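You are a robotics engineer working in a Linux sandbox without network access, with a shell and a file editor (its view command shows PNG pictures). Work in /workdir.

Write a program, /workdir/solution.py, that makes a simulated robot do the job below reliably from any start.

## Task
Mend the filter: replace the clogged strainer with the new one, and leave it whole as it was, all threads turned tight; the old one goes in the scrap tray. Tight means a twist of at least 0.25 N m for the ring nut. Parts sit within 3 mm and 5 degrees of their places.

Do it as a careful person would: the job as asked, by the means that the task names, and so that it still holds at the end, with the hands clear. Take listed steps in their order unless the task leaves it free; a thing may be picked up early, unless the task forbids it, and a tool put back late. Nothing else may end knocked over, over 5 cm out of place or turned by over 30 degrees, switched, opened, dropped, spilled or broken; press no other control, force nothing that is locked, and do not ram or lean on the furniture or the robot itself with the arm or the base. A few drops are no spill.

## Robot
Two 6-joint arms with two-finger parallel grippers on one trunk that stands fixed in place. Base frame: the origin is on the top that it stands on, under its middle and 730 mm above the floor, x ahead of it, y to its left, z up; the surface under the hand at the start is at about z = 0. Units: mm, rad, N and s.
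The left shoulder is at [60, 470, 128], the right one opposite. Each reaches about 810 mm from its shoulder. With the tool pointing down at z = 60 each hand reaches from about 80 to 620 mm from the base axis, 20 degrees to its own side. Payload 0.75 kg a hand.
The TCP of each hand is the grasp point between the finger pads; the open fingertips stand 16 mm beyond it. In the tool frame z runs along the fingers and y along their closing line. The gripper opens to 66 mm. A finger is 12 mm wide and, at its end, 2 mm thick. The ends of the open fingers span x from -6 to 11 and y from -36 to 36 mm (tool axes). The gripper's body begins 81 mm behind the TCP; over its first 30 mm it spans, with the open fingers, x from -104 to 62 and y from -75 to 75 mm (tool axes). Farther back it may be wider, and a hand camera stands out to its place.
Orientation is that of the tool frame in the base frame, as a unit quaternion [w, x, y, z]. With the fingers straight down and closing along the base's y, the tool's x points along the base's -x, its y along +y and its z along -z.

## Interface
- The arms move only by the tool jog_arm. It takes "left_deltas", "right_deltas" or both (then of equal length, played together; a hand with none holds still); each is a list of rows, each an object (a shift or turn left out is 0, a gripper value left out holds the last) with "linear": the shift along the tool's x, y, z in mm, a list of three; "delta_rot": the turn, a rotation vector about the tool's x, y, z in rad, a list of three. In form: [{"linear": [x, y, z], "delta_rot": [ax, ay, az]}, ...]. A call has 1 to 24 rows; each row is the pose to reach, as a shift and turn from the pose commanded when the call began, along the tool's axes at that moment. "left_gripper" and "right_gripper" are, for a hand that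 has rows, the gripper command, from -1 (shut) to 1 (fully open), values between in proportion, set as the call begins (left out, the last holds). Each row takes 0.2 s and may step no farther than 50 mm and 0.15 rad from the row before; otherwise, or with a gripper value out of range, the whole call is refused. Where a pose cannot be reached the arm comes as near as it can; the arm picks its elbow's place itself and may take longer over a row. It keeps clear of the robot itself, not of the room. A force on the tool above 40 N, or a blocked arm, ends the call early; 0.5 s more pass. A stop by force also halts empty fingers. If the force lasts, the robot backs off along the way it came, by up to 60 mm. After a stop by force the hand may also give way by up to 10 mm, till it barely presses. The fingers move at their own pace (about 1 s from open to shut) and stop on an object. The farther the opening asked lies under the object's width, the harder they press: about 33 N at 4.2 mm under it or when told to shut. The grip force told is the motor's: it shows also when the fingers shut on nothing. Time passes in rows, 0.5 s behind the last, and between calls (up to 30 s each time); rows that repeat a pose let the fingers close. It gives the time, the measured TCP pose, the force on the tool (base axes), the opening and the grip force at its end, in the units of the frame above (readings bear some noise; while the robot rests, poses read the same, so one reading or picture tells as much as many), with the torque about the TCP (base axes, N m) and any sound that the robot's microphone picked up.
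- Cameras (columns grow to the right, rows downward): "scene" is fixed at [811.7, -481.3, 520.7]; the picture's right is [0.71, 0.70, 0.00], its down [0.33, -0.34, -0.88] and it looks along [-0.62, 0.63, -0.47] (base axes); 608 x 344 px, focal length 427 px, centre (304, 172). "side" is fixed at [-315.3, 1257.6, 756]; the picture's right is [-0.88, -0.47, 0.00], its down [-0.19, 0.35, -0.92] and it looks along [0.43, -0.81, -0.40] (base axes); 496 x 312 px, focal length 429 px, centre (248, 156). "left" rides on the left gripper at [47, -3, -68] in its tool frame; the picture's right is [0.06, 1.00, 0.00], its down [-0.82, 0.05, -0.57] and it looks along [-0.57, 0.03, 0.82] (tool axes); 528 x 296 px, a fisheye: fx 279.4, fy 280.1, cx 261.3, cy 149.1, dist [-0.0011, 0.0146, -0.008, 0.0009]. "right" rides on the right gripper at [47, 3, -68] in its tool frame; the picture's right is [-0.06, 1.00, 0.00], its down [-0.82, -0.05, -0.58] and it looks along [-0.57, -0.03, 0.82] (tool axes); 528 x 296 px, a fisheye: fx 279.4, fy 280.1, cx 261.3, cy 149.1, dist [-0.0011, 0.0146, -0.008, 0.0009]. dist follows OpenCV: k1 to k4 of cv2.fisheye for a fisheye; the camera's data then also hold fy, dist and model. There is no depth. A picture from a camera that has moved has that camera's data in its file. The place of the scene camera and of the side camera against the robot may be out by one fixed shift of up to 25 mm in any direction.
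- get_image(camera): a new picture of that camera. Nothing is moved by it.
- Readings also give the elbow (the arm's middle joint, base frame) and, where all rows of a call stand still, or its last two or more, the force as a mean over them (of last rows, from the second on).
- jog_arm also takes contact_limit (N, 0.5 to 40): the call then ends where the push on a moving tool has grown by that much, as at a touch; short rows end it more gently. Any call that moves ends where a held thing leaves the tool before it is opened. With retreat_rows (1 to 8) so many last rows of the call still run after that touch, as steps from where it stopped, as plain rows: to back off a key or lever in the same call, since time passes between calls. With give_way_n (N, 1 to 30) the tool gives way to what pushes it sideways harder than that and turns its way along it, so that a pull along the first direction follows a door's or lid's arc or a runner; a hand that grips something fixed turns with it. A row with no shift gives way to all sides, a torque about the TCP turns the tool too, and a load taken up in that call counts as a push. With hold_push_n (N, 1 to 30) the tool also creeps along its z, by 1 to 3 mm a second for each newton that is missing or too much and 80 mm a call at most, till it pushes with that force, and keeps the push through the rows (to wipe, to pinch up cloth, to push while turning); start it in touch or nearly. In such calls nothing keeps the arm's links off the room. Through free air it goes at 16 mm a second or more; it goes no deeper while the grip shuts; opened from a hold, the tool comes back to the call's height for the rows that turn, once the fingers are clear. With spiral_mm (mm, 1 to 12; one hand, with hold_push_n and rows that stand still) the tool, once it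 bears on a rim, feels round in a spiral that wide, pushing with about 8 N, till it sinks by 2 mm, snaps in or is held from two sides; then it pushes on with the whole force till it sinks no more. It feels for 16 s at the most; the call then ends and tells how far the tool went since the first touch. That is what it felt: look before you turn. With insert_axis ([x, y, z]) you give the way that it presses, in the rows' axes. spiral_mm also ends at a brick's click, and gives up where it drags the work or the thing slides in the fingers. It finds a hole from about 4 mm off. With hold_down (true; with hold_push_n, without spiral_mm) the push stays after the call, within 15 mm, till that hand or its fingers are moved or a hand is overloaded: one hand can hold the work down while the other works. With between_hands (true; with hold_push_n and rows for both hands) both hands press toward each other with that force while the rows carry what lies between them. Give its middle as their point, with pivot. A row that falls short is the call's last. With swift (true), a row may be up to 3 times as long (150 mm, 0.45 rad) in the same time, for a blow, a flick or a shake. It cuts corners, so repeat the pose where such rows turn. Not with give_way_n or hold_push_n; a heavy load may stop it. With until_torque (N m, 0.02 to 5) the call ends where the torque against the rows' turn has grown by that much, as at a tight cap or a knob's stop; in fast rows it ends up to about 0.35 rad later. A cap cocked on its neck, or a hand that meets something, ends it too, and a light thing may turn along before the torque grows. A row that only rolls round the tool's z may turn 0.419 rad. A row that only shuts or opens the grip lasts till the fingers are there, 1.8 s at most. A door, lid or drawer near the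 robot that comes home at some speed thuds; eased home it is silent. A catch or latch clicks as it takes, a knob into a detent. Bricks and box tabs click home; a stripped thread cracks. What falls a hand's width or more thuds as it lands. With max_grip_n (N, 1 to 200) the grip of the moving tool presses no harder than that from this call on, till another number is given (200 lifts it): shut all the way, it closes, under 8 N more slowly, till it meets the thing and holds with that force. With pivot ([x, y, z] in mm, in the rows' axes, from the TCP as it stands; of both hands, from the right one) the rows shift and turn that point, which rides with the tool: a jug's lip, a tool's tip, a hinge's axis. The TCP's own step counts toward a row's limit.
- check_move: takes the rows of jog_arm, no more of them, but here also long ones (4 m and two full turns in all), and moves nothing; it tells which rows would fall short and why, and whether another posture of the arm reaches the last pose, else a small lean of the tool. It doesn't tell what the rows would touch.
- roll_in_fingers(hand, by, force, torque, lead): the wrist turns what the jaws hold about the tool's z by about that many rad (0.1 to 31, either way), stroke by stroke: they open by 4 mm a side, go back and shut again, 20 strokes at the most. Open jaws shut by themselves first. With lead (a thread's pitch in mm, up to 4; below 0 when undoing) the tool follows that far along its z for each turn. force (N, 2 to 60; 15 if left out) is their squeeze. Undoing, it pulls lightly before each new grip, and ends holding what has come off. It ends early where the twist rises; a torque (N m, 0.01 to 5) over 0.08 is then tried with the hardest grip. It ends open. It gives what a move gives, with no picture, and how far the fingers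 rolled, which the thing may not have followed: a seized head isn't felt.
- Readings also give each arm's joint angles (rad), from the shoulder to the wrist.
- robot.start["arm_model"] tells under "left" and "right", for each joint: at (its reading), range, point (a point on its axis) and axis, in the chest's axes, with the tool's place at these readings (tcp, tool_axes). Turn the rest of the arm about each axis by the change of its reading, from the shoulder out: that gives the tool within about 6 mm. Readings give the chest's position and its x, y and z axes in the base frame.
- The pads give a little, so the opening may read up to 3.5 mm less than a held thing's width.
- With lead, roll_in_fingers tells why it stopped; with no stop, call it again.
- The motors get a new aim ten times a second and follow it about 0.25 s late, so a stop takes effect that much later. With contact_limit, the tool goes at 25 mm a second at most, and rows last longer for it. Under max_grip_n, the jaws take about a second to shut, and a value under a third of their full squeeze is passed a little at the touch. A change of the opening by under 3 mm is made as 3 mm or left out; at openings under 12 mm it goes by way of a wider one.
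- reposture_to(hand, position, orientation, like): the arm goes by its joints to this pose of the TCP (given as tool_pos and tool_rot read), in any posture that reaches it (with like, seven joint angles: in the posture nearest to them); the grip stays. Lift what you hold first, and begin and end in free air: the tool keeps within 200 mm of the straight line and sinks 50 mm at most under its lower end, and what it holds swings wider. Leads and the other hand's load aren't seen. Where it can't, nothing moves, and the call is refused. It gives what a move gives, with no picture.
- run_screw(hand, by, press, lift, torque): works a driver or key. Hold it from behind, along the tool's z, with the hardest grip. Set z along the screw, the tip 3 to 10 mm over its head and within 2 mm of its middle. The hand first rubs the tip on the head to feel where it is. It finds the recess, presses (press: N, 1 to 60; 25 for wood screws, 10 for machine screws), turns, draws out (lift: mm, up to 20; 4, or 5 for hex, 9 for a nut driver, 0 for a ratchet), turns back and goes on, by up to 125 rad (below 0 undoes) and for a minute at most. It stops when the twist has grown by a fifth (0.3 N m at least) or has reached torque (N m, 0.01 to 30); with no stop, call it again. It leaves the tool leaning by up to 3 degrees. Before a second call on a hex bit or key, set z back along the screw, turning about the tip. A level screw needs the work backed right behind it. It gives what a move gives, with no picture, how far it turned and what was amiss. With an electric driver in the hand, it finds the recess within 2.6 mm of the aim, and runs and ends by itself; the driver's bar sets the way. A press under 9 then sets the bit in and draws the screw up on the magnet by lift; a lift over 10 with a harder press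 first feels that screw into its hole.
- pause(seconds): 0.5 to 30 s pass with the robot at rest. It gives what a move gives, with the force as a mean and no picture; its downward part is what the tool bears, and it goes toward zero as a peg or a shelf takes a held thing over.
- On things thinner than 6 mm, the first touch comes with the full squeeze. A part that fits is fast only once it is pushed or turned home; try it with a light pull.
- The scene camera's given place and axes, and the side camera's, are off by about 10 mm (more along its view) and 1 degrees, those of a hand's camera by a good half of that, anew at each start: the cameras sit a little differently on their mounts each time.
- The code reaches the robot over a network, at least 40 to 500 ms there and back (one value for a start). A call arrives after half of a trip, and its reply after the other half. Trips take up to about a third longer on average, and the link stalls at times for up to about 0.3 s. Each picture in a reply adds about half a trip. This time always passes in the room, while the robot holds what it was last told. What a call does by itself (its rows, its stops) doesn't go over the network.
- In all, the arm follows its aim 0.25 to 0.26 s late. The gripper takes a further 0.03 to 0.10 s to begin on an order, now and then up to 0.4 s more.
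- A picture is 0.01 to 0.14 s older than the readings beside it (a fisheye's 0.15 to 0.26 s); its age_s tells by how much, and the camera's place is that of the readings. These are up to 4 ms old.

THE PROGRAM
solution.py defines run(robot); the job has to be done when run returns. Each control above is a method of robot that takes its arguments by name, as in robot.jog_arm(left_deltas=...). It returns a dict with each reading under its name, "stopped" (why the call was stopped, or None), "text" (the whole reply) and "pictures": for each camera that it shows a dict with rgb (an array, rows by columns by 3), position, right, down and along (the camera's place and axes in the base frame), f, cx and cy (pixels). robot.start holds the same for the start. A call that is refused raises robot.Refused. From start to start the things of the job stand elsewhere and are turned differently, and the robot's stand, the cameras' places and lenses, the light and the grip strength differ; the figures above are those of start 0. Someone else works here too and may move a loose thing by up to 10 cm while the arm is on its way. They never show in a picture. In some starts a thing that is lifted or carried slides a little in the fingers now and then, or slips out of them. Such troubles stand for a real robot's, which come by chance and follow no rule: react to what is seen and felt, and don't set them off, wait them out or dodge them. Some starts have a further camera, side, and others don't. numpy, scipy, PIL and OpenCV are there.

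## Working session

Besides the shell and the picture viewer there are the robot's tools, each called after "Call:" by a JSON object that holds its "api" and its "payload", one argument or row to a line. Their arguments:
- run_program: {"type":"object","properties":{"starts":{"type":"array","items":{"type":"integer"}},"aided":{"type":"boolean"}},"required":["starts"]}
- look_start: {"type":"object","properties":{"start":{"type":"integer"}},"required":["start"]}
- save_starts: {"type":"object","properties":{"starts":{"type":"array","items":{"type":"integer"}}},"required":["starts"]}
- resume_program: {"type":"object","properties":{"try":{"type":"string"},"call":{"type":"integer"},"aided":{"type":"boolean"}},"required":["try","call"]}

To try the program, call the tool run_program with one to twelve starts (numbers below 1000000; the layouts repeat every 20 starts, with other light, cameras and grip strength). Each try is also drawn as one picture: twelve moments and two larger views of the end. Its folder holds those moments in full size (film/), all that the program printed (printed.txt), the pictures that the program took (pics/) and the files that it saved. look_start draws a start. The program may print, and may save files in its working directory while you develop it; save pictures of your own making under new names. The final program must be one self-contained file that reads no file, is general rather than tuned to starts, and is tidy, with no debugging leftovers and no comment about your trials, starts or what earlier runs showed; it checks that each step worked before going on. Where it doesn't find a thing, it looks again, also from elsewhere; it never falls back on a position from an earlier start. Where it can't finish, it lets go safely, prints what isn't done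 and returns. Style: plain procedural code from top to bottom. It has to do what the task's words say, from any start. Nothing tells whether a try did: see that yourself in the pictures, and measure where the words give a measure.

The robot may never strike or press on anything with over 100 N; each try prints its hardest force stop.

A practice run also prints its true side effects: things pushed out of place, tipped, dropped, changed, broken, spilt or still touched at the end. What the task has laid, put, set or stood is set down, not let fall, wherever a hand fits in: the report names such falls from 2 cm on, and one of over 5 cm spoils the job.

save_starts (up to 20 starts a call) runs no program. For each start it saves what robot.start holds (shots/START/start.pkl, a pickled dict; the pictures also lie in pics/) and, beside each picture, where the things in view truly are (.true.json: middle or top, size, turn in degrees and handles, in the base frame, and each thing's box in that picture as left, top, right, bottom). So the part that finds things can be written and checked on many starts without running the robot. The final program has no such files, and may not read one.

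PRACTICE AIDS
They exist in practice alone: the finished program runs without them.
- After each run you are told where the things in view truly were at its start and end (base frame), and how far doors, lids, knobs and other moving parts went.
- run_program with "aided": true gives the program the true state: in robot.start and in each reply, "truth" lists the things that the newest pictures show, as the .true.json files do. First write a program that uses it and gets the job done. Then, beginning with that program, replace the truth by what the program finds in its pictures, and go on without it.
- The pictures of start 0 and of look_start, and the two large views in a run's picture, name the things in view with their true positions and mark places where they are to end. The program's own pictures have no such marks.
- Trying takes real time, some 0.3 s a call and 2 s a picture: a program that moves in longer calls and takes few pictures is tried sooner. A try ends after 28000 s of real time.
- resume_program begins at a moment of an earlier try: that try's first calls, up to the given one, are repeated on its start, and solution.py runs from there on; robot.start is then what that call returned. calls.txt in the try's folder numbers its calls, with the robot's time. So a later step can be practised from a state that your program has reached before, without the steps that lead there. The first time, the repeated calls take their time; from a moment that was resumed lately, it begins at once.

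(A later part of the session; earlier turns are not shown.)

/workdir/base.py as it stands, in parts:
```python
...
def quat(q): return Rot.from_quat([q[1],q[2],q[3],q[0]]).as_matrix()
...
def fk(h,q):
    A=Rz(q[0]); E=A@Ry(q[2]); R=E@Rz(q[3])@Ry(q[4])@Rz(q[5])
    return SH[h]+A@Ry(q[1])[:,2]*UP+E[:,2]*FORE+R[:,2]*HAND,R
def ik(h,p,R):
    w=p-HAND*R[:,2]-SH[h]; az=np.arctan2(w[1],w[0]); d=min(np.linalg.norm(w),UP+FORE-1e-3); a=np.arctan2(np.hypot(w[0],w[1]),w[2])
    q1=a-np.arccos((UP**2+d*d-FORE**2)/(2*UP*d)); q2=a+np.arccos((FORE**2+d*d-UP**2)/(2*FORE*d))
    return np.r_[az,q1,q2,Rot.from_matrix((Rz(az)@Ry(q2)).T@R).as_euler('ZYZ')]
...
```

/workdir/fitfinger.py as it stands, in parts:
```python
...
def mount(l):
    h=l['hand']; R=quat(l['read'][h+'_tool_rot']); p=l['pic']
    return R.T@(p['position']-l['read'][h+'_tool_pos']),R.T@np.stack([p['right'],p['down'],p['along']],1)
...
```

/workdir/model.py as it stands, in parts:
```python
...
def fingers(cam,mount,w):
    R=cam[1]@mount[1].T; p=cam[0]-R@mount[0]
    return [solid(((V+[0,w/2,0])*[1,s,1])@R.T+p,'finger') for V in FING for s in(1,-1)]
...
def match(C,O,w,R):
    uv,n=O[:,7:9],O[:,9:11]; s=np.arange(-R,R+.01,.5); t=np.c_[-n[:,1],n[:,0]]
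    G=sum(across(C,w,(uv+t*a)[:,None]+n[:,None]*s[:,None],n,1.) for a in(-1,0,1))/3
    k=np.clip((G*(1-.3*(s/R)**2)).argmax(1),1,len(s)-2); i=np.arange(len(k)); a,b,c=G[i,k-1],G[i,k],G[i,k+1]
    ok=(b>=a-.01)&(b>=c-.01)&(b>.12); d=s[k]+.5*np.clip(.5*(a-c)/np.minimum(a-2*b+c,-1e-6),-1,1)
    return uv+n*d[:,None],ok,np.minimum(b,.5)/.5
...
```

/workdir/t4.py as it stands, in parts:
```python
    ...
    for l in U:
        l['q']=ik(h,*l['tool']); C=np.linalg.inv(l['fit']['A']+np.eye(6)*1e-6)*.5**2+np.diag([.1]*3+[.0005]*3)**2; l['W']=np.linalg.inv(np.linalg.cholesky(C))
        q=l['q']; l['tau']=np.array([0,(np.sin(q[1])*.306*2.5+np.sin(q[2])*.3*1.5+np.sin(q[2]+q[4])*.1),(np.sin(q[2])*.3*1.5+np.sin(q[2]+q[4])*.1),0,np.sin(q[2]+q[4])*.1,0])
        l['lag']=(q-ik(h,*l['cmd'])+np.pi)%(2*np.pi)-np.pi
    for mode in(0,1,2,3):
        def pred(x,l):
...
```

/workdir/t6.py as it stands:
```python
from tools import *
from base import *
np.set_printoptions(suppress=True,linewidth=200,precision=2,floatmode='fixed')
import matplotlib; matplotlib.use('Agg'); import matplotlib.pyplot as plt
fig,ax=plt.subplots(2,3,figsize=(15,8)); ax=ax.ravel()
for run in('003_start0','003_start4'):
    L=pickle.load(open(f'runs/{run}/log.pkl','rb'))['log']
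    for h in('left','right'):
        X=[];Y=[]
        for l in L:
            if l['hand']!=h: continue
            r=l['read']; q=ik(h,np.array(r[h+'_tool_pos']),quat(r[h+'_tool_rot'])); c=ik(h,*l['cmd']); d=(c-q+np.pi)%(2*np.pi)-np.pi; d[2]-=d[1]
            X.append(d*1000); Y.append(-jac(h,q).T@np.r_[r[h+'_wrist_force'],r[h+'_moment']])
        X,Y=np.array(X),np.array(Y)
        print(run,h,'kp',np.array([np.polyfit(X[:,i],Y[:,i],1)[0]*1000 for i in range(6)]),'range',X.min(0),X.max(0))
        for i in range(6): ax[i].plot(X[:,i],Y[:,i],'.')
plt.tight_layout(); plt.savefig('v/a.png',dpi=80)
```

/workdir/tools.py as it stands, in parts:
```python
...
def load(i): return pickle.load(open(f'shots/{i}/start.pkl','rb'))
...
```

```bash
cd /workdir; sed -i '/matplotlib/d;/plt\./d;/ax\[i\]/d' t6.py; cat >> t6.py <<'EOF'
        f=[np.polyfit(X[:,i],Y[:,i],1) for i in range(6)]
        print('    off',np.array([a[1] for a in f]),'res',np.array([np.std(Y[:,i]-np.polyval(f[i],X[:,i])) for i in range(6)]),'tau range',Y.min(0),Y.max(0))
print(np.c_[X,Y][:20])
EOF
python3 t6.py
```

```text
003_start0 left kp [ 90.09  30.66 210.13   7.10 -19.22   2.84] range [ -2.44 -17.23 -13.12  -4.70 -13.68  -5.28] [ 4.30  9.96 10.99  3.11  8.56  8.36]
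    off [-0.08 -0.49 -0.27  0.04 -0.34  0.00] res [0.25 0.88 1.83 0.09 1.33 0.03] tau range [-0.61 -2.64 -3.65 -0.20 -2.29 -0.05] [0.78 2.19 3.53 0.21 2.23 0.07]
003_start0 right kp [  27.54  -11.31  245.45   -0.05 -112.98    2.56] range [ -4.55 -19.16 -19.05  -3.62 -12.09  -9.31] [ 2.80 14.76 14.82  6.87 14.01  6.34]
    off [-0.05 -0.64  0.07 -0.04 -0.50 -0.00] res [0.25 1.13 2.01 0.10 1.65 0.04] tau range [-0.55 -3.29 -3.97 -0.21 -3.06 -0.08] [0.57 2.09 4.17 0.17 2.98 0.08]
003_start4 left kp [-62.86  29.40 195.44  13.35 -37.13   2.66] range [ -2.03 -16.00 -13.50 -10.33 -11.75  -8.06] [ 3.58 11.49  6.96  0.75  5.10 12.98]
    off [ 0.03 -0.43  0.17  0.03 -0.28 -0.01] res [0.20 0.73 1.47 0.08 1.11 0.04] tau range [-0.49 -2.28 -3.12 -0.13 -2.25 -0.06] [0.29 0.94 3.05 0.21 1.86 0.13]
003_start4 right kp [ 16.52  50.13 148.51   2.63   0.87   1.00] range [ -4.35 -18.17 -15.09  -1.26  -9.79 -14.18] [2.97 9.03 8.74 8.66 4.71 4.65]
    off [ 0.01 -0.46 -0.06 -0.02 -0.27  0.00] res [0.30 0.90 1.94 0.11 1.24 0.03] tau range [-0.64 -2.35 -3.60 -0.18 -2.38 -0.07] [0.69 2.08 3.44 0.22 2.29 0.05]
[[ -2.79   3.97  -3.22   6.73   2.06  -4.06  -0.03  -0.91  -3.44  -0.10  -2.07  -0.01]
 [ -3.92   9.03 -11.23   7.60  -4.60  -6.07   0.22  -0.94  -3.08   0.13  -2.38   0.00]
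 [ -3.42   4.56   8.74   6.09  -9.79  -5.08   0.69   2.08   1.71   0.22   0.26  -0.02]
 [ -1.64   3.66  -1.35   5.54  -1.15   1.60  -0.05  -1.23  -3.60   0.00  -2.16  -0.07]
 [  0.26 -15.30   6.05   6.38  -4.82  -1.38   0.21  -0.26   2.94   0.16   1.73   0.04]
 [  1.79  -7.51   6.11  -1.26  -6.30   4.65   0.30  -0.25   2.25   0.01   1.01  -0.03]
 [  2.01  -6.10 -15.09   1.48   4.71  -2.30   0.06  -2.26  -1.27  -0.06   0.30  -0.03]
 [  0.84   2.71  -2.58   2.78  -4.08   3.07  -0.15  -0.93  -3.54  -0.07  -2.11   0.02]
 [ -0.27   1.53  -2.21   4.53  -2.01  -0.26   0.13  -0.20  -0.92   0.12  -0.51   0.04]
 [ -0.78   1.38  -1.92   4.15  -3.75  -1.76  -0.18  -0.26  -1.16   0.03  -0.83   0.04]
 [ -0.58   1.59  -2.91   4.31  -2.87  -1.27  -0.43   0.59   1.17  -0.07   0.53   0.05]
 [ -0.53 -11.65  -7.27   6.28  -1.84  -4.28  -0.09  -0.23   3.44  -0.07   2.21  -0.02]
 [ -0.88 -18.17  -6.17   8.46   1.42 -14.18   0.39  -2.35  -1.00   0.05   0.35  -0.04]
 [ -0.44 -11.74  -5.16   5.53  -2.20  -6.22   0.41  -1.94  -0.98   0.20   0.12   0.02]
 [  2.97   6.27  -6.95   2.39  -0.79  -2.99  -0.29  -0.97  -3.47  -0.04  -2.02   0.02]
 [  1.11   3.73  -3.53   4.84  -0.83  -5.35  -0.05  -0.28  -1.66  -0.12  -0.94  -0.04]
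 [  0.86   2.98  -2.43   4.44  -3.98  -9.12  -0.26   0.69   0.22  -0.18  -0.31  -0.02]
 [  0.60   3.33  -3.82   6.25  -0.69  -5.58  -0.17   0.56   0.18  -0.14  -0.07  -0.04]
 [  2.88 -10.43  -5.71   1.11   1.47   3.82   0.44   0.01   3.34   0.12   2.29  -0.02]
 [ -4.16  -2.92 -10.90   6.56   4.21  -0.47  -0.64  -1.44  -1.66  -0.17  -0.42   0.02]]
```

```bash
cd /workdir; cat > t7.py <<'EOF'
from tools import *
from base import *
V,m=pickle.load(open('fit.pkl','rb'))
np.set_printoptions(suppress=True,linewidth=200,precision=2,floatmode='fixed')
def jq(h,j): return np.array([j[0]*(-1 if h=='left' else 1),j[1]+.1974,j[1]+j[3],j[4]*(-1 if h=='left' else 1),j[5],j[6]*(-1 if h=='left' else 1)])
for g in range(4):
    U=V[20*g:20*g+20]; h=U[0]['hand']
    A=np.array([l['tool'][0]-l['read'][h+'_tool_pos'] for l in U]); B=np.array([fk(h,jq(h,l['read'][h+'_joint angles']))[0]-l['read'][h+'_tool_pos'] for l in U])
    Rr=np.array([Rot.from_matrix(l['tool'][1]@quat(l['read'][h+'_tool_rot']).T).as_rotvec()*1000 for l in U])
    print(h,'cam-read',A.mean(0),A.std(0),'fk-read',B.mean(0),B.std(0),'rot',Rr.mean(0),Rr.std(0))
    if g==1:
        for l,a,b in zip(U[:8],A,B): print(a,b,(ik(h,*l['tool'])/.001534)%1)
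EOF
python3 t7.py; sed -i "s/l\['q'\]=ik(h,\*l\['tool'\])/l['q']=ik(h,np.array(l['read'][h+'_tool_pos']),l['tool'][1])/; s/for mode in(0,1,2,3)/for mode in(1,)/" t4.py; python3 t4.py
```

```text
left cam-read [0.07 0.13 0.03] [0.15 0.18 0.16] fk-read [ 0.15 -0.35 -0.17] [0.30 0.24 0.36] rot [-0.91 -2.06 -1.02] [1.00 0.87 0.79]
right cam-read [-0.34 -0.73  0.21] [0.21 0.17 0.15] fk-read [ 0.16  0.18 -0.25] [0.35 0.28 0.29] rot [-0.31 -2.14  0.09] [0.99 0.94 0.94]
[-0.72 -0.93  0.12] [-0.01  0.15 -0.33] [0.94 0.73 0.37 0.31 0.75 0.17]
[-0.40 -0.94  0.17] [-0.08  0.56 -0.33] [0.19 0.57 0.43 0.11 0.01 0.45]
[-0.63 -0.82  0.08] [ 0.38 -0.21  0.33] [0.09 0.54 0.15 0.85 0.95 0.77]
[-0.21 -0.93  0.06] [ 0.29 -0.13 -0.54] [0.53 0.29 0.06 0.78 0.14 0.86]
[-0.25 -0.88  0.10] [-0.16  0.15 -0.09] [0.40 0.62 0.44 0.36 0.32 0.68]
[-0.38 -0.69 -0.01] [ 0.29  0.45 -0.36] [0.60 0.99 0.71 0.01 0.18 0.18]
[-0.49 -0.99  0.32] [ 0.54 -0.25 -0.32] [0.57 0.50 0.73 0.73 0.87 0.80]
[-0.37 -0.70  0.17] [ 0.60 -0.28 -0.77] [0.01 0.13 0.96 0.52 0.33 0.83]
left cam-read [-0.13  0.07 -0.00] [0.14 0.16 0.15] fk-read [ 0.16 -0.35 -0.02] [0.26 0.26 0.39] rot [-0.44 -0.75 -2.08] [0.90 0.60 0.88]
right cam-read [ 0.29 -0.83  0.15] [0.25 0.25 0.13] fk-read [ 0.22  0.36 -0.18] [0.27 0.27 0.34] rot [-0.53 -1.07 -1.41] [0.80 0.96 0.89]
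0 1 cost 135 rms [0.54 0.37 0.80 0.13 0.12 0.11] dq [-0.95 -0.45 -0.01  2.69 -0.82 -2.82] mo [0.89 0.19 0.11] [ 0.16 -0.26 -0.15] B [-1.37 -2.07 -1.69] [0.16 0.14 0.14]
1 1 cost 98 rms [0.76 0.28 0.49 0.06 0.14 0.11] dq [ 0.43 -0.12  0.66 -1.99  0.42  0.71] mo [0.69 0.32 0.66] [-0.01 -0.19 -0.06] B [3.52 3.21 1.35] [-0.31 -0.52  0.24]
2 1 cost 82 rms [0.68 0.40 0.72 0.10 0.13 0.06] dq [ 1.36 -0.29 -0.47 -3.94  0.99 -1.11] mo [0.92 0.52 0.22] [ 0.22 -0.15 -0.19] B [0.94 3.17 1.42] [-0.35  0.51 -0.03]
3 1 cost 92 rms [0.68 0.24 0.55 0.07 0.14 0.06] dq [ 0.56 -0.16  0.01 -1.68  0.09 -0.79] mo [0.83 0.22 0.65] [-0.11 -0.19 -0.08] B [0.22 1.68 0.42] [-0.08 -0.04  0.03]
```

```bash
cd /workdir
mkdir -p src; cat > src/a_geom.py <<'EOF'
"""Replace the clogged strainer of the water filter.

All work is planned in the job frame: its origin is on the table under the filter's axis, x points to the
leaflet, y along the pipe.  The arms' readings are off by millimetres and degrees, so each arm is calibrated
on the way by matching a model of the job to the pictures of its hand camera.  Units: mm, rad, N, s.
"""
import cv2
import numpy as np
from scipy.ndimage import map_coordinates
from scipy.spatial import ConvexHull
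from scipy.spatial.transform import Rotation


class Trouble(Exception):
    """A step did not work."""


# ---------------------------------------------------------------- poses: pairs of position and rotation

UP = np.array([0., 0., 1.])
LEVEL = np.eye(3)


def turn(vector):
    return Rotation.from_rotvec(vector).as_matrix()


def turn_y(a):
    return np.array([[np.cos(a), 0, np.sin(a)], [0, 1, 0], [-np.sin(a), 0, np.cos(a)]])


def turn_z(a):
    return np.array([[np.cos(a), -np.sin(a), 0], [np.sin(a), np.cos(a), 0], [0, 0, 1]])


def rotvec(rot):
    return Rotation.from_matrix(rot).as_rotvec()


def norm(v):
    return np.linalg.norm(v, axis=-1)


def unit(v):
    return v / (norm(v)[..., None] + 1e-12)


def chain(a, b):
    return a[0] + a[1] @ b[0], a[1] @ b[1]


def inverse(a):
    return -a[1].T @ a[0], a[1].T


def nudged(pose, twist):
    return pose[0] + twist[:3], turn(twist[3:]) @ pose[1]


def difference(a, b):
    """The twist that nudges pose b to pose a."""
    return np.r_[a[0] - b[0], rotvec(a[1] @ b[1].T)]


def upright(x, y, z):
    return np.array([x, y, z], float), LEVEL


def raised(pose, dz):
    return pose[0] + dz * UP, pose[1]


def hand_rot(heading, lean=0.):
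    """Fingers down and leaning towards the heading, closing level; the camera is on the side behind."""
    return turn_z(heading) @ turn_y(np.pi - lean)


# ---------------------------------------------------------------- convex solids

def solid(corners, stuff):
    corners = np.asarray(corners, float)
    hull = ConvexHull(corners)
    faces = hull.equations
    edges = [(tri[k - 1], tri[k - 2], i, j)
             for i, (tri, near) in enumerate(zip(hull.simplices, hull.neighbors))
             for k, j in enumerate(near) if j > i and faces[i, :3] @ faces[j, :3] < .99999]
    return dict(corners=corners, faces=faces, edges=np.array(edges), stuff=stuff,
                planes=np.unique(faces.round(5), axis=0))


def box(xs, ys, zs):
    return np.array([(x, y, z) for x in xs for y in ys for z in zs], float)


def drum(*profile, sides=40):
    """Corners of a body of revolution about z, from its (radius, height) pairs."""
    a = np.arange(sides) * 2 * np.pi / sides
    return np.concatenate([np.c_[r * np.cos(a), r * np.sin(a), np.full(sides, z)] for r, z in profile])


def placed(solids, pose, body):
    def moved(planes):
        normals = planes[:, :3] @ pose[1].T
        return np.c_[normals, planes[:, 3] - normals @ pose[0]]
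    return [dict(s, corners=s['corners'] @ pose[1].T + pose[0], faces=moved(s['faces']),
                 planes=moved(s['planes']), body=body) for s in solids]


def first_hit(origin, directions, solids):
    """For each ray, the index of the nearest solid that it meets (-1 for none) and the distance."""
    depth, index = np.full(len(directions), np.inf), np.full(len(directions), -1)
    for i, s in enumerate(solids):
        slope = directions @ s['planes'][:, :3].T
        t = -(s['planes'][:, :3] @ origin + s['planes'][:, 3]) / np.where(abs(slope) < 1e-12, 1e-12, slope)
        near = np.where(slope < 0, t, -np.inf).max(1)
        hit = (near < np.where(slope >= 0, t, np.inf).min(1)) & (near > 0) & (near < depth)
        depth[hit], index[hit] = near[hit], i
    return index, depth


EOF
cat > src/b_model.py <<'EOF'
# ---------------------------------------------------------------- the things of the job

BOARD_Z = 12.
SIDES = (-1, 1)
SHAPES = {
    'board': [solid(box((-1500, 1500), (-1500, 1500), (-20, 0)), 'table'),
              solid(box((-200, 160), (-310, 310), (0, BOARD_Z)), 'board')]
    + [solid(box((x * 45.9, x * 57.4), (y * 46.2, y * 75.4), (BOARD_Z, 19)), 'chock') for x in SIDES for y in SIDES]
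    + [solid(box((-14.7, 14.7), (y * 81.25, y * 92.45), (BOARD_Z, 19)), 'chock') for y in SIDES],
    'leaflet': [solid([(x, y, z) for y in (-230, 230) for x, z in ((155, 0), (365, 0), (365, 270), (290, 270))], 'paper')],
    'head': [solid(box((-45.1, 45.1), (-80.1, 80.1), (BOARD_Z, 19.2)), 'plate'),
             solid(drum((11.9, -52), (11.9, 52), sides=24)[:, [0, 2, 1]] + 35.9 * UP, 'brass'),
             solid(drum((22, 19.2), (22, 57)), 'brass')]
    + [solid(drum((17.06, y * 50.9), (17.06, y * 65.9), sides=6)[:, [0, 2, 1]] + 35.9 * UP, 'brass') for y in SIDES]
    + [solid(box((-16.4, 16.4), (y * 32.6, y * 43.7), (19.2, 49.9)), 'steel') for y in SIDES],
    'tray': [solid(box((-60, 60), (-50, 50), (0, 28)), 'tray')],
    'nut': [solid(drum((29, 0), (29, 21)), 'nut')],
    'bowl': [solid(drum((21.5, 0), (21.5, 84)), 'glass')],
    'cap': [solid(drum((16, 8), (16, 12)), 'cap')],
    'old': [solid(drum((15, 0), (15, 55)), 'dirt')],
    'new': [solid(drum((15, 0), (15, 55)), 'mesh')],
}
SEATS = {'nut': 57., 'bowl': 67., 'cap': 120., 'old': 73., 'new': 73.}

# Brightness, redness and yellowness of each stuff in a picture scaled to the board's colour, and their spread.
COLOURS = dict(table=(1.5, .23, .15), board=(1, 0, 0), plate=(.55, .04, -.03), chock=(.8, .3, .16),
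               brass=(.7, .26, .36), steel=(.7, .05, -.04), nut=(.3, .04, 0), tray=(.5, .7, .03))
COLOUR_SPREAD = np.array([.22, .05, .09])

# One finger in the tool frame, from its pad outwards: the edges that its camera sees, and what it hides.
FINGER_EDGES = np.array([[(9.07, -.05, 16), (-.86, -.05, 16)], [(15.69, 16.71, -18), (9.07, 1.53, 16)],
                         [(-.86, -.05, 16), (-23.39, 6.25, -45)]])
FINGER = [[(10, -.6, 16.6), (-1.5, -.6, 16.6), (10, 2.5, 16.6), (20, 1, -27), (20, 24, -27), (-32, 7, -65),
           (-32, 30, -65), (18, 7, -65), (18, 30, -65)], box((9, 30), (3, 27), (-56, -31))]
FINGERS = {side: [solid(np.array(part) * (1, side, 1), 'finger') for part in FINGER] for side in SIDES}
MOUNTS = {'left': (np.array([46.96, -2.81, -68.14]), turn([-.4898, -.4611, 1.4592])),
          'right': (np.array([46.81, 2.87, -69.12]), turn([-.4683, -.4981, 1.5749]))}


def finger_solids(tool, width):
    return [s for side in SIDES
            for s in placed(FINGERS[side], chain(tool, upright(0, side * width / 2, 0)), 'fingers')]


def scene_solids(poses):
    return [s for body, pose in poses.items() for s in placed(SHAPES[body], pose, body)]


EOF
cat > src/c_vision.py <<'EOF'
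# ---------------------------------------------------------------- matching outlines to a hand camera's picture

def project(view, points, camera=None):
    position, axes = camera or view['camera']
    c = (points - position) @ axes
    radius = np.hypot(c[..., 0], c[..., 1]) + 1e-9
    angle = np.arctan2(radius, c[..., 2])
    scale = angle * np.polyval([*view['dist'][::-1], 1], angle ** 2) / radius
    return c[..., :2] * scale[..., None] * (view['f'], view['fy']) + (view['cx'], view['cy'])


def rays(view, pixels):
    xy = (np.asarray(pixels, float) - (view['cx'], view['cy'])) / (view['f'], view['fy'])
    angle = norm(xy)
    for _ in range(5):
        angle = norm(xy) / np.polyval([*view['dist'][::-1], 1], angle ** 2)
    return np.concatenate([unit(xy) * np.sin(angle)[..., None], np.cos(angle)[..., None]], -1) @ view['camera'][1].T


def in_picture(view, pixels, margin=4):
    return ((pixels > margin) & (pixels < np.array(view['rgb'].shape[1::-1]) - 1 - margin)).all(-1)


def sample(image, pixels):
    return map_coordinates(image, [pixels[..., 1], pixels[..., 0]], order=1, mode='nearest')


def colour_planes(rgb, white):
    scaled = rgb.astype(np.float32) / np.float32(white)
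    return np.stack([scaled.mean(2), scaled[..., 0] - scaled[..., 1], scaled[..., 1] - scaled[..., 2]], -1)


def board_colour(view, solids):
    """The median colour where the board should show, or None if too little of it does."""
    rows, columns = view['rgb'].shape[:2]
    grid = np.stack(np.meshgrid(np.arange(4, columns, 8), np.arange(4, rows, 8)), -1).reshape(-1, 2)
    index, _ = first_hit(view['camera'][0], rays(view, grid), solids)
    grid = grid[np.isin(index, [i for i, s in enumerate(solids) if s['stuff'] == 'board'])]
    return np.median(view['rgb'][grid[:, 1], grid[:, 0]], 0) if len(grid) > 60 else None


def outline(view, solids, bodies, spacing=3.):
    """Points on the visible outlines of these bodies: place, pixel, outward normal, and colour weights that
    turn the step expected there into 1."""
    eye, found = view['camera'][0], []
    for i, s in enumerate(solids):
        if s['body'] not in bodies or s['stuff'] not in COLOURS or s['stuff'] == 'table':
            continue
        front = s['faces'][:, :3] @ eye + s['faces'][:, 3] > 0
        edges = s['edges'][front[s['edges'][:, 2]] != front[s['edges'][:, 3]]]
        a, b = s['corners'][edges[:, 0]], s['corners'][edges[:, 1]]
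        ends = np.r_[0, np.cumsum(norm(unit(a - eye) - unit(b - eye)) * view['f'])]
        at = np.arange(spacing / 2, ends[-1], spacing)
        k = np.searchsorted(ends, at) - 1
        points = a[k] + (b - a)[k] * ((at - ends[k]) / np.diff(ends)[k])[:, None]
        pixels = project(view, points)
        normals = unit(project(view, points + .05 * unit(b - a)[k]) - pixels)[:, ::-1] * (1, -1)
        inward = project(view, points + .002 * (s['corners'].mean(0) - points)) - pixels
        normals *= -np.sign((normals * inward).sum(1))[:, None]
        found.append(np.c_[points, pixels, normals, np.full(len(k), i)][in_picture(view, pixels)])
    points, pixels, normals, own = np.split(np.concatenate(found), [3, 5, 7], axis=1)
    own = own[:, 0].astype(int)
    (deep, _), (inside, _), (outside, depth), (beyond, _) = (
        first_hit(eye, rays(view, pixels + normals * d), solids) for d in (-2.5, -1, .7, 2.5))
    colours = np.array([COLOURS.get(s['stuff'], (np.nan,) * 3) for s in solids] + [(np.nan,) * 3])
    step = (colours[own] - colours[outside]) / COLOUR_SPREAD
    keep = (deep == own) & (inside == own) & (outside == beyond) & (depth > norm(points - eye) - 2) & (norm(step) > 1.8)
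    step = step[keep]
    return points[keep], pixels[keep], normals[keep], step / COLOUR_SPREAD / norm(step)[:, None] ** 2


def contrast(planes, weights, pixels, normals, reach):
    """The weighted colour step across each outline point, for several candidate pixels a point."""
    across = normals[:, None] * reach
    return sum(weights[:, c, None] * (sample(planes[..., c], pixels - across) - sample(planes[..., c], pixels + across))
               for c in range(planes.shape[2]))


def find_edges(planes, weights, pixels, normals, reach):
    """The pixel of the best step along each normal, and its weight (0 where there is none)."""
    offsets = np.arange(-reach, reach + .01, .5)
    along = normals[:, ::-1] * (1, -1)
    steps = sum(contrast(planes, weights, (pixels + along * d)[:, None] + normals[:, None] * offsets[:, None], normals, 1.)
                for d in (-1, 0, 1)) / 3
    k = np.clip((steps * (1 - .3 * (offsets / reach) ** 2)).argmax(1), 1, len(offsets) - 2)
    before, peak, after = (steps[np.arange(len(k)), k + d] for d in (-1, 0, 1))
    shift = offsets[k] + np.clip(.25 * (before - after) / np.minimum(before - 2 * peak + after, -1e-6), -.5, .5)
    clear = (peak > .12) & (peak > np.maximum(before, after) - .01)
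    return pixels + normals * shift[:, None], clear * np.minimum(2 * peak, 1)


def align(view, planes, outline_at, pose, prior, covariance, reaches):
    """Nudge a pose until its outline lies on the picture's edges.  outline_at(pose) gives the outline and a
    function from poses to its pixels.  Returns the pose, the information that the picture holds on it, and
    the number and share of the outline points that agree."""
    stiffness = np.linalg.inv(covariance)
    for reach in reaches:
        pixels_at, normals, weights = outline_at(pose)
        if len(normals) < 8:
            return pose, np.zeros((6, 6)), 0, 0.
        edges, strength = find_edges(planes, weights, pixels_at(pose), normals, reach)
        for _ in range(4):
            miss = ((pixels_at(pose) - edges) * normals).sum(1)
            slope = np.stack([((pixels_at(nudged(pose, d)) - edges) * normals).sum(1) - miss
                              for d in np.eye(6) * 1e-4], 1) / 1e-4
            weighted = slope.T * strength / (1 + (5 * miss / reach) ** 2)
            information = weighted @ slope
            pose = nudged(pose, -np.linalg.solve(information + stiffness,
                                                 weighted @ miss + stiffness @ difference(pose, prior)))
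    agree = (abs(miss) < 1.2) & (strength > 0)
    return pose, information, int(agree.sum()), float(agree.mean())


def best_of(planes, pixels, normals, weights, blur):
    """Score candidate placements of an outline (pixels: point, candidate, 2) against the blurred picture."""
    steps = contrast(cv2.GaussianBlur(planes, (0, 0), blur).reshape(planes.shape), weights, pixels, normals, 1.5 * blur)
    return np.clip(steps, -.3, .5).mean(0)


def grid_of(*axes):
    return np.stack(np.meshgrid(*axes), -1).reshape(-1, len(axes))


def match_fingers(view, width, mount, covariance):
    """The camera's pose in the tool frame, from the outline of the empty fingers."""
    spans = np.r_[np.linspace(.2, .8, 6), np.linspace(0, .92, 24), np.linspace(.05, 1, 24)][:, None]
    edges = FINGER_EDGES[np.repeat([0, 1, 2], [6, 24, 24])] + (0, width / 2, 0)
    points, along = edges[:, 0] + (edges[:, 1] - edges[:, 0]) * spans, unit(edges[:, 1] - edges[:, 0])
    points, along = np.r_[points, points * (1, -1, 1)], np.r_[along, along * (1, -1, 1)]
    grey = cv2.GaussianBlur(view['rgb'].astype(np.float32).mean(2), (0, 0), .7)[..., None] / -80

    def outline_at(pose):
        pixels = project(view, points, pose)
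        normals = unit(project(view, points + .05 * along, pose) - pixels)[:, ::-1] * (-1, 1)
        normals *= np.repeat(SIDES[::-1], len(spans))[:, None]
        seen = in_picture(view, pixels)
        return lambda other: project(view, points[seen], other), normals[seen], np.ones((seen.sum(), 1))

    start = mount
    if np.trace(covariance[:3, :3]) > 4:
        pixels_at, normals, weights = outline_at(mount)
        shifts = grid_of(np.arange(-12, 12.1), np.arange(-12, 12.1), np.arange(-20, 20.1, 2)) @ mount[1].T
        pixels = np.stack([pixels_at((mount[0] + shift, mount[1])) for shift in shifts], 1)
        start = mount[0] + shifts[best_of(grey, pixels, normals, weights, 2.).argmax()], mount[1]
    return align(view, grey, outline_at, start, mount, covariance, (8, 5, 3, 2.5))


def match_camera(view, world, carried, covariance):
    """The camera's pose in the job frame, from the board and the filter head.  carried(camera) gives the
    solids that move with the camera."""
    prior = start = view['camera']

    def outline_at(camera, spacing=3.):
        points, _, normals, weights = outline(dict(view, camera=camera), world + carried(camera), ('board', 'head'), spacing)
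        return lambda other: project(view, points, other), normals, weights

    reaches = (5, 3, 2.5)
    if np.sqrt(np.trace(covariance[3:, 3:]) + np.trace(covariance[:3, :3]) / 200 ** 2) > .012:
        pixels_at, normals, weights = outline_at(prior, 5.)
        if len(normals) < 20:
            return prior, np.zeros((6, 6)), 0, 0.
        shifts, trials = grid_of(np.arange(-45, 46, 3.), np.arange(-45, 46, 3.)), []
        for roll in np.arange(-.15, .16, .05):
            rolled = nudged(prior, np.r_[0, 0, 0, prior[1][:, 2] * roll])
            scores = best_of(view['planes'], pixels_at(rolled)[:, None] + shifts, normals, weights, 2.)
            du, dv = shifts[scores.argmax()] / view['f']
            trials.append((scores.max(), nudged(rolled, np.r_[0, 0, 0, prior[1] @ (dv, -du, 0)])))
        start, reaches = max(trials, key=lambda t: t[0])[1], (12, 9, 6, 4, 3, 2.5)
    return align(view, view['planes'], outline_at, start, prior, covariance, reaches)


def match_body(view, body, prior, covariance, others, start=None, reaches=(8, 5, 3, 2.5)):
    """The pose of one body in a picture whose camera pose is known."""
    def outline_at(pose):
        points, _, normals, weights = outline(view, others + placed(SHAPES[body], pose, body), (body,))
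        local = (points - pose[0]) @ pose[1]
        return lambda other: project(view, local @ other[1].T + other[0]), normals, weights
    return align(view, view['planes'], outline_at, start or prior, prior, covariance, reaches)


EOF
cat > src/d_arm.py <<'EOF'
# ---------------------------------------------------------------- the arms

SHOULDERS = {'left': np.array([60., 470., 128.]), 'right': np.array([60., -470., 128.])}
UPPER_ARM, FOREARM, HAND = 305.94, 300., 199.7
OPEN = 66.
FRICTION_BAND = np.array([.003, .011, .009, .003, .005, .005])

# The calibration of an arm: its joints' offsets, a nudge of its camera's mount, a nudge of its base.
JOINTS, MOUNT, BASE = slice(0, 6), slice(6, 12), slice(12, 18)
CALIBRATION_SPREAD = np.r_[.025, .015, .015, .06, .04, .06, [6.] * 3, [.009] * 3, 15, 15, 3, .007, .007, .03]
CALIBRATION_DRIFT = np.r_[[0.] * 12, [.2] * 3, [.0005] * 3]


def forward(name, q):
    waist = turn_z(q[0])
    fore = waist @ turn_y(q[1] + q[2])
    rot = fore @ turn_z(q[3]) @ turn_y(q[4]) @ turn_z(q[5])
    return SHOULDERS[name] + (waist @ turn_y(q[1]))[:, 2] * UPPER_ARM + fore[:, 2] * FOREARM + rot[:, 2] * HAND, rot


def backward(name, pose):
    """The joint angles for a tool pose; the elbow's is 0 where the arm is straight."""
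    wrist = pose[0] - HAND * pose[1][:, 2] - SHOULDERS[name]
    span = min(norm(wrist), UPPER_ARM + FOREARM - 1e-3)
    waist, slope = np.arctan2(wrist[1], wrist[0]), np.arctan2(norm(wrist[:2]), wrist[2])
    upper = np.arccos((UPPER_ARM ** 2 + span ** 2 - FOREARM ** 2) / (2 * UPPER_ARM * span))
    fore = np.arccos((FOREARM ** 2 + span ** 2 - UPPER_ARM ** 2) / (2 * FOREARM * span))
    hand = (turn_z(waist) @ turn_y(slope + fore)).T @ pose[1]
    return np.r_[waist, slope - upper, upper + fore, Rotation.from_matrix(hand).as_euler('ZYZ')]


def new_arm(robot, name):
    """The state of an arm.  slack is how far each joint's command lies beyond the joint; a joint begins to
    move when its slack leaves the friction band, whose middle and half width are learnt on the way."""
    arm = dict(robot=robot, name=name, base=upright(0, 0, 0), calibration=np.zeros(18),
               covariance=np.diag(CALIBRATION_SPREAD ** 2), white=None, held=None, slack=np.zeros(6),
               band=np.c_[np.zeros(6), FRICTION_BAND],
               band_covariance=np.eye(2) * (.4 * FRICTION_BAND[:, None, None]) ** 2)
    read(arm, robot.start)
    return arm


def read(arm, reply):
    name = arm['name']
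    rot = Rotation.from_quat(np.roll(reply[name + '_tool_rot'], -1)).as_matrix()
    arm.update(q=backward(name, (np.array(reply[name + '_tool_pos']), rot)), width=reply[name + '_width'],
               moment=np.array(reply[name + '_moment']))


def base_pose(arm, calibration):
    """The robot's base frame in the job frame."""
    return chain(nudged(upright(0, 0, 0), calibration[BASE]), arm['base'])


def tool_pose(arm, q=None, calibration=None):
    """Where the tool truly is, in the job frame."""
    calibration = arm['calibration'] if calibration is None else calibration
    return chain(base_pose(arm, calibration), forward(arm['name'], (arm['q'] if q is None else q) + calibration[JOINTS]))


def mount_pose(arm, calibration):
    return nudged(MOUNTS[arm['name']], calibration[MOUNT])


def camera_pose(arm, calibration):
    return chain(tool_pose(arm, calibration=calibration), mount_pose(arm, calibration))


def joints_for(arm, pose):
    calibration = arm['calibration']
    return backward(arm['name'], chain(inverse(base_pose(arm, calibration)), pose)) - calibration[JOINTS]


def heading_to(arm, point):
    shoulder = chain(base_pose(arm, arm['calibration']), (SHOULDERS[arm['name']], LEVEL))[0]
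    return np.arctan2(point[1] - shoulder[1], point[0] - shoulder[0])


def reachable(arm, pose, bend=.3):
    q = joints_for(arm, pose)
    return bend < q[2] < 2.6 and abs(q[3]) < 1.2 and .3 < q[4] < 2.12 and abs(q[5]) < 2.98


def send(arm, commands, opening=None, **options):
    """Run rows, given as joint commands, in one call and keep account of the slack."""
    name, before = arm['name'], arm['q']
    origin = inverse(forward(name, before + arm['slack']))
    steps = [chain(origin, forward(name, command)) for command in commands]
    options[name + '_deltas'] = [dict(linear=shift.tolist(), delta_rot=rotvec(rot).tolist()) for shift, rot in steps]
    if opening is not None:
        options[name + '_gripper'] = float(np.clip(2 * opening / OPEN - 1, -1, 1))
    reply = arm['robot'].jog_arm(**options)
    read(arm, reply)
    arm['slack'] = commands[-1] - arm['q']
    if reply['stopped']:
        forget_slack(arm)
    return reply['stopped']


def forget_slack(arm):
    arm['slack'] = arm['band'][:, 0].copy()
    arm['band_covariance'][:, 0, 0] += FRICTION_BAND ** 2


def learn_band(arm, moved, ways):
    """A joint that has just moved freely stands at the edge of its friction band."""
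    for j in range(6):
        covariance, way = arm['band_covariance'][j], np.array([1, ways[j]])
        covariance += np.diag([(.001 + .005 * min(abs(moved).max(), .5)) ** 2, .0002 ** 2])
        if moved[j] * ways[j] > .002:
            gain = covariance @ way / (way @ covariance @ way + .0015 ** 2)
            arm['band'][j] += gain * (arm['slack'][j] - way @ arm['band'][j])
            covariance -= np.outer(gain, way @ covariance)
    arm['band'][:, 1] = np.clip(arm['band'][:, 1], .4 * FRICTION_BAND, 2 * FRICTION_BAND)


def follow(arm, path, free=True, **options):
    """Take the joints along a path, each commanded past its friction band.  Returns why it stopped, if so."""
    start, slack, ways = arm['q'], arm['slack'].copy(), np.zeros(6)
    anchor, commands = start.copy(), []
    for q in path:
        going = abs(q - anchor) > .0008
        ways[going], anchor[going] = np.sign(q - anchor)[going], q[going]
        edge = arm['band'][:, 0] + ways * arm['band'][:, 1]
        slack = np.where(going & ((edge - slack) * ways > 0), edge, slack)
        commands.append(q + slack)
    for first in range(0, len(commands), 24):
        stopped = send(arm, commands[first:first + 24], **options)
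        if stopped:
            return stopped
    if free:
        learn_band(arm, arm['q'] - start, ways)
    return None


def straight_path(arm, goal, pace):
    """Joint angles on the straight line to a pose, a row each, slow at both ends."""
    here, start, end = tool_pose(arm), arm['q'], joints_for(arm, goal)
    turning = max(norm(rotvec(goal[1] @ here[1].T)), abs(end[5] - start[5]))
    rows = int(np.ceil(1.6 * max(norm(goal[0] - here[0]) / pace, turning / .11, .1)))
    shares = (1 - np.cos(np.pi * np.arange(1, rows + 1) / rows)) / 2
    return [joints_for(arm, (here[0] + s * (goal[0] - here[0]), tool_pose(arm, start + s * (end - start))[1]))
            for s in shares]


def move(arm, goal, pace=25., within=None, **options):
    """Move through free air; with `within`, correct until the tool is that near to the goal."""
    if not reachable(arm, goal, .2):
        raise Trouble(f"the {arm['name']} hand cannot reach {goal[0].round()}")
    for _ in range(6):
        path = straight_path(arm, goal, pace)
        if follow(arm, path + path[-1:], **options):
            raise Trouble(f"the {arm['name']} hand met something on its way")
        miss = difference(goal, tool_pose(arm))
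        if within is None or (norm(miss[:3]) < within and norm(miss[3:]) < .01 * within + .004):
            return


def rest(arm, opening=None, rows=1, **options):
    """Bring each command to the middle of its friction band, so that the arm neither creeps nor pushes."""
    send(arm, [arm['q'] + arm['band'][:, 0]] * rows, opening, **options)


def set_fingers(arm, opening, **options):
    rest(arm, opening, rows=7, **options)
    return arm['width']


# ---------------------------------------------------------------- looking and calibrating

def update_calibration(arm, pose_of, match):
    """One step of a Kalman filter.  pose_of(calibration) predicts a pose; match(pose, covariance) finds it in
    a picture.  Returns the number and share of agreeing outline points."""
    calibration, covariance = arm['calibration'], arm['covariance']
    predicted = pose_of(calibration)
    slope = np.stack([difference(pose_of(calibration + d), predicted) for d in np.eye(18) * 1e-5], 1) / 1e-5
    spread = slope @ covariance @ slope.T + np.diag([.1] * 3 + [.001] * 3) ** 2
    pose, information, count, share = match(predicted, spread)
    if count >= 40 and share > .55:
        gain = covariance @ slope.T @ np.linalg.inv(spread)
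        left = np.linalg.inv(np.linalg.inv(spread) + information)
        arm['calibration'] = calibration + gain @ difference(pose, predicted)
        arm['covariance'] = covariance - gain @ (spread - left) @ gain.T
        return True
    return False


def snap(arm):
    rest(arm)
    picture = arm['robot'].get_image(camera=arm['name'])['pictures'][arm['name']]
    return dict(picture, camera=camera_pose(arm, arm['calibration']))


def calibrate_mount(arm, view):
    found = update_calibration(arm, lambda calibration: mount_pose(arm, calibration),
                               lambda pose, spread: match_fingers(view, arm['width'], pose, spread))
    view['camera'] = camera_pose(arm, arm['calibration'])
    return found


def hand_solids(arm, camera):
    """The fingers and what they hold, for a pose of the camera."""
    tool = chain(camera, inverse(mount_pose(arm, arm['calibration'])))
    held = {body: chain(tool, pose) for body, pose in (arm['held'] or {}).items()}
    return finger_solids(tool, arm['width']) + scene_solids(held)


def look(arm, job, view=None):
    """Take a picture and correct the arm's calibration by it.  view['placed'] tells whether that worked."""
    view = view or snap(arm)
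    world = scene_solids(job)
    white = board_colour(view, world + hand_solids(arm, view['camera']))
    arm['white'] = arm['white'] if white is None else white
    view['planes'] = cv2.GaussianBlur(colour_planes(view['rgb'], arm['white']), (0, 0), .7)
    arm['covariance'] = arm['covariance'] + np.diag(CALIBRATION_DRIFT ** 2)
    view['placed'] = update_calibration(
        arm, lambda calibration: camera_pose(arm, calibration),
        lambda pose, spread: match_camera(view, world, lambda camera: hand_solids(arm, camera), spread))
    view['camera'] = camera_pose(arm, arm['calibration'])
    return view


EOF
cat > src/dev.py <<'EOF'
# ---------------------------------------------------------------- DEV
import pickle, os, traceback
np.set_printoptions(suppress=True,linewidth=200,precision=1,floatmode='fixed')
DEV=dict(views=[],calls=[],truth=None,n=0,last=None)
class Spy:
    def __init__(s,r): s.r=r; s.start=r.start; s.Refused=r.Refused; DEV['truth']=r.start.get('truth')
    def __getattr__(s,k):
        def f(**kw):
            out=getattr(s.r,k)(**kw); DEV['n']+=1
            if out.get('truth'): DEV['truth']=out['truth']
            if 'clock' in out: DEV['last']=out
            DEV['calls'].append((k,{a:b for a,b in kw.items() if 'deltas' not in a},{a:b for a,b in out.items() if a not in('pictures','text')}))
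            extra=[l for l in out['text'].split('\n') if not l.startswith(('left','right','clock','chest','taken'))]
            if extra or out.get('stopped'): print('   #%d'%DEV['n'],k,'>>',extra,out.get('stopped'))
            return out
        return f
def T(name):
    for o in DEV['truth'] or []:
        if o['name']==name and 'centre' in o: return o
def tr(*names): return ' '.join('%s%s y%d t%d'%(n.split()[-1][:3],[int(v) for v in T(n)['centre']],T(n)['yaw'],T(n)['tilt']) for n in names if T(n))
_look=look
def look(arm,job,view=None):
    before=tool_pose(arm); v=_look(arm,job,view)
    DEV['views'].append(dict(view={k:x for k,x in v.items() if k!='planes'},arm=pickle.loads(pickle.dumps({k:x for k,x in arm.items() if k!='robot'})),job=dict(job),n=DEV['n'],truth=DEV['truth']))
    d=difference(tool_pose(arm),before)
    print('look',len(DEV['views'])-1,'#%d'%DEV['n'],arm['name'][0],v['placed'],'at',tool_pose(arm)[0],'corr',d[:3],np.degrees(d[3:]))
    return v
def checkpoint(name,**state):
    st={k:({a:b for a,b in v.items() if a!='robot'} if isinstance(v,dict) else v) for k,v in state.items()}
    pickle.dump(st,open('ck_%s.pkl'%name,'wb')); print('checkpoint',name,'call',DEV['n'])
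def restore(robot,path):
    st=pickle.load(open(path,'rb'))
    for v in st.values():
        if isinstance(v,dict) and 'calibration' in v: v['robot']=robot
    return st
def dev_run(robot,body):
    try: body(Spy(robot))
    except Exception: traceback.print_exc(); print(traceback.format_exc())
    pickle.dump(dict(views=DEV['views'],calls=DEV['calls']),open('log.pkl','wb'))
EOF
cat > build.sh <<'EOF'
#!/bin/bash
cd /workdir
if [ -n "$1" ]; then cat src/[a-z]_*.py src/dev.py "$1" > solution.py; else cat src/[a-z]_*.py > solution.py; fi
cat src/[a-z]_*.py > core.py
python3 -m py_compile solution.py
EOF
chmod +x build.sh
cat > x1.py <<'EOF'
def body(robot):
    F=np.array(T('ring nut')['centre'])*[1,1,0]
    arms={n:new_arm(robot,n) for n in('left','right')}
    job=dict(board=upright(0,0,0),head=upright(0,0,0),leaflet=upright(0,0,0),tray=upright(40,-215,12),nut=upright(0,0,57),bowl=upright(0,0,67),new=upright(*(np.array(T('strainer')['centre'])-F-[0,0,28])))
    for a in arms.values(): a['base']=upright(*-F)
    arm,other=(arms['left'],arms['right']) if F[1]>0 else (arms['right'],arms['left'])
    p=np.array([250,400*np.sign(SHOULDERS[other['name']][1]),260])-F; move(other,(p,hand_rot(heading_to(other,p))))
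    hd=heading_to(arm,np.zeros(3)); u=turn_z(hd)[:,0]
    def go(r,z,lean=0,roll=0,**k):
        g=(u*r+z*UP,hand_rot(hd,np.radians(lean))@turn_z(np.radians(roll))); n=DEV['n']; move(arm,g,**k); d=difference(tool_pose(arm),g)
        print('go',r,z,'calls',DEV['n']-n,'miss',d[:3]@turn_z(hd),np.degrees(d[3:]),'band',arm['band'].T*1000,flush=True)
    go(-110,240); v=snap(arm); print(calibrate_mount(arm,v),arm['calibration'][MOUNT][:3]); look(arm,job,v)
    set_fingers(arm,30); go(-90,190,5,40); v=snap(arm); print(calibrate_mount(arm,v),arm['calibration'][MOUNT][:3]); look(arm,job,v)
    set_fingers(arm,66); go(-80,150,0,-40); v=snap(arm); print(calibrate_mount(arm,v),arm['calibration'][MOUNT][:3]); look(arm,job,v)
    go(-60,120,0,within=.5); look(arm,job)
    go(-30,110,0,within=.5); look(arm,job)
    go(0,110,0,within=.5); look(arm,job)
    go(0,88,0,within=.5); look(arm,job)
    go(0,75,0,within=.5); look(arm,job)
    robot.get_image(camera='scene')
    checkpoint('nut',arm=arm,other=other,job=job,F=F)
    go(0,75,0,-150,within=.5); look(arm,job)
    go(0,75,0,150,within=.5); look(arm,job)
def run(robot): dev_run(robot,body)
EOF
./build.sh x1.py
```

```text
(no output)
```

Call:
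{"api": "run_program", "payload": {
  "starts": [0],
  "aided": true
}}

```text
start 0: the program ran to its end; ended at 98 s after 69 calls; force stops 0; side effects: filter bowl is still touched; picture: runs/005_start0/film.png
truly, at the start (base frame, mm): strainer middle [297.0, 187.0, 40.0], turned -54.0 degrees; swirl cap middle [375.0, 20.0, 132.0], turned -90.0 degrees; filter bowl middle [375.0, 20.0, 109.0], turned -90.0 degrees; ring nut middle [375.0, 20.0, 67.0], turned -90.0 degrees; clogged strainer middle [375.0, 20.0, 101.0], turned -90.0 degrees; scrap tray top [415.0, -195.0, 16.0], turned -90.0 degrees; filter head middle [375.0, 20.0, 49.0], turned -90.0 degrees; scrap tray middle [415.0, -195.0, 26.0], turned -90.0 degrees; water filter job board middle [355.0, 20.0, 10.0], turned -90.0 degrees; leaflet middle [637.0, 20.0, 133.0], turned -90.0 degrees
truly, at the end (base frame, mm): strainer middle [297.0, 187.0, 40.0], turned -54.0 degrees; swirl cap middle [375.0, 19.0, 132.0], turned -90.0 degrees; filter bowl middle [375.0, 19.0, 109.0], turned -90.0 degrees; ring nut middle [375.0, 19.0, 67.0], turned -90.0 degrees; clogged strainer middle [375.0, 19.0, 101.0], turned -90.0 degrees; scrap tray top [415.0, -195.0, 16.0], turned -90.0 degrees; filter head middle [375.0, 19.0, 49.0], turned -90.0 degrees; water filter job board middle [355.0, 20.0, 10.0], turned -90.0 degrees; scrap tray middle [415.0, -195.0, 26.0], turned -90.0 degrees; leaflet middle [637.0, 20.0, 133.0], turned -90.0 degrees
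go -110 240 calls 1 miss [ 2.7 -0.5 -1.2] [-0.1 -0.1 -0.4] band [[ 1.2 -5.3  5.7  0.0  1.1 -4.4]
 [ 2.9  7.8  6.1  3.0  4.7  3.9]]
True [0.4 5.2 6.1]
look 0 #4 l True at [-60.8  85.2 239.3] corr [ 1.1 -2.4  0.4] [ 0.5 -2.7  2.4]
go -90 190 calls 1 miss [-1.9  0.6 -2.3] [0.5 0.5 0.3] band [[-0.7 -5.3  3.0  1.5 -3.6 -1.4]
 [ 2.6  7.8  4.6  2.9  4.9  4.0]]
True [0.4 5.3 6.1]
look 1 #8 l True at [-52.9  76.1 187.7] corr [-0.2 -0.3  0.0] [0.1 0.2 0.1]
go -80 150 calls 1 miss [ 0.3 -1.3  1.5] [-0.3 -0.2  0.0] band [[ 1.5 -1.8  2.3  1.5 -1.2  0.8]
 [ 2.3  7.9  4.8  2.9  4.9  3.3]]
True [0.5 5.4 6.1]
look 2 #12 l True at [-46.8  64.8 151.2] corr [-0.0  0.3 -0.3] [-0.0 -0.1  0.0]
go -60 120 calls 2 miss [ 0.2 -0.2 -0.2] [ 0.0  0.0 -0.0] band [[-0.1 -2.2  2.6  2.3 -2.9  0.7]
 [ 2.1  7.9  4.8  2.9  4.9  3.3]]
look 3 #16 l True at [-34.1  48.9 120.0] corr [ 0.3 -0.1  0.2] [-0.0  0.1 -0.2]
go -30 110 calls 6 miss [ 1.1  0.2 -1.9] [-0.2 -0.1 -0.1] band [[-0.1 -4.2 -5.1  1.9 -1.4 -3.0]
 [ 2.1 12.7  6.7  2.9  4.7  2.3]]
look 4 #24 l True at [-16.0  22.8 108.2] corr [ 0.5 -1.0  0.1] [-0.1 -0.1  0.0]
go 0 110 calls 6 miss [3.5 1.2 2.2] [-0.5 -0.7 -0.3] band [[  0.5 -20.4  20.5  -0.5  -9.6   3.3]
 [  2.1  15.2   7.4   1.6   6.1   3.1]]
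look 5 #32 l True at [  3.2  -1.2 111.2] corr [ 0.2  0.9 -1.0] [0.2 0.0 0.0]
go 0 88 calls 6 miss [ 0.2  0.3 -2.4] [-0.2 -0.2  0.1] band [[  0.6 -19.2   5.5  -3.1  -5.3   0.8]
 [  2.1  15.2   5.0   1.6   2.0   2.4]]
look 6 #40 l True at [ 0.2  0.0 85.2] corr [-0.2  0.1 -0.3] [-0.0  0.1  0.0]
go 0 75 calls 6 miss [0.8 0.4 2.9] [-0.1 -0.3  0.2] band [[ 0.6 -6.3 18.4 -1.4 -8.7 -3.2]
 [ 2.1 16.4  4.4  1.8  2.5  2.4]]
look 7 #48 l True at [ 0.7 -0.4 78.0] corr [0.0 0.0 0.1] [0.1 0.1 0.0]
checkpoint nut call 49
go 0 75 calls 7 miss [0.4 3.3 3.0] [ 0.0 -0.3  0.4] band [[ 0.6  6.7  9.1 -4.2 -4.3 -3.7]
 [ 2.1 16.7  4.2  2.0  2.2  2.4]]
look 8 #58 l True at [ 2.4  2.3 78.6] corr [-0.6  0.8  0.5] [0.1 0.3 0.1]
go 0 75 calls 9 miss [ 0.7 -4.5  3.4] [-0.2  0.2 -0.8] band [[ 8.2 24.2 24.2 -2.8 -8.8 32.1]
 [ 1.9 16.9  4.3  1.9  3.0  4.7]]
look 9 #69 l True at [-3.7 -2.5 78.2] corr [-0.4  0.7 -0.1] [ 0.2 -0.0 -0.4]
```

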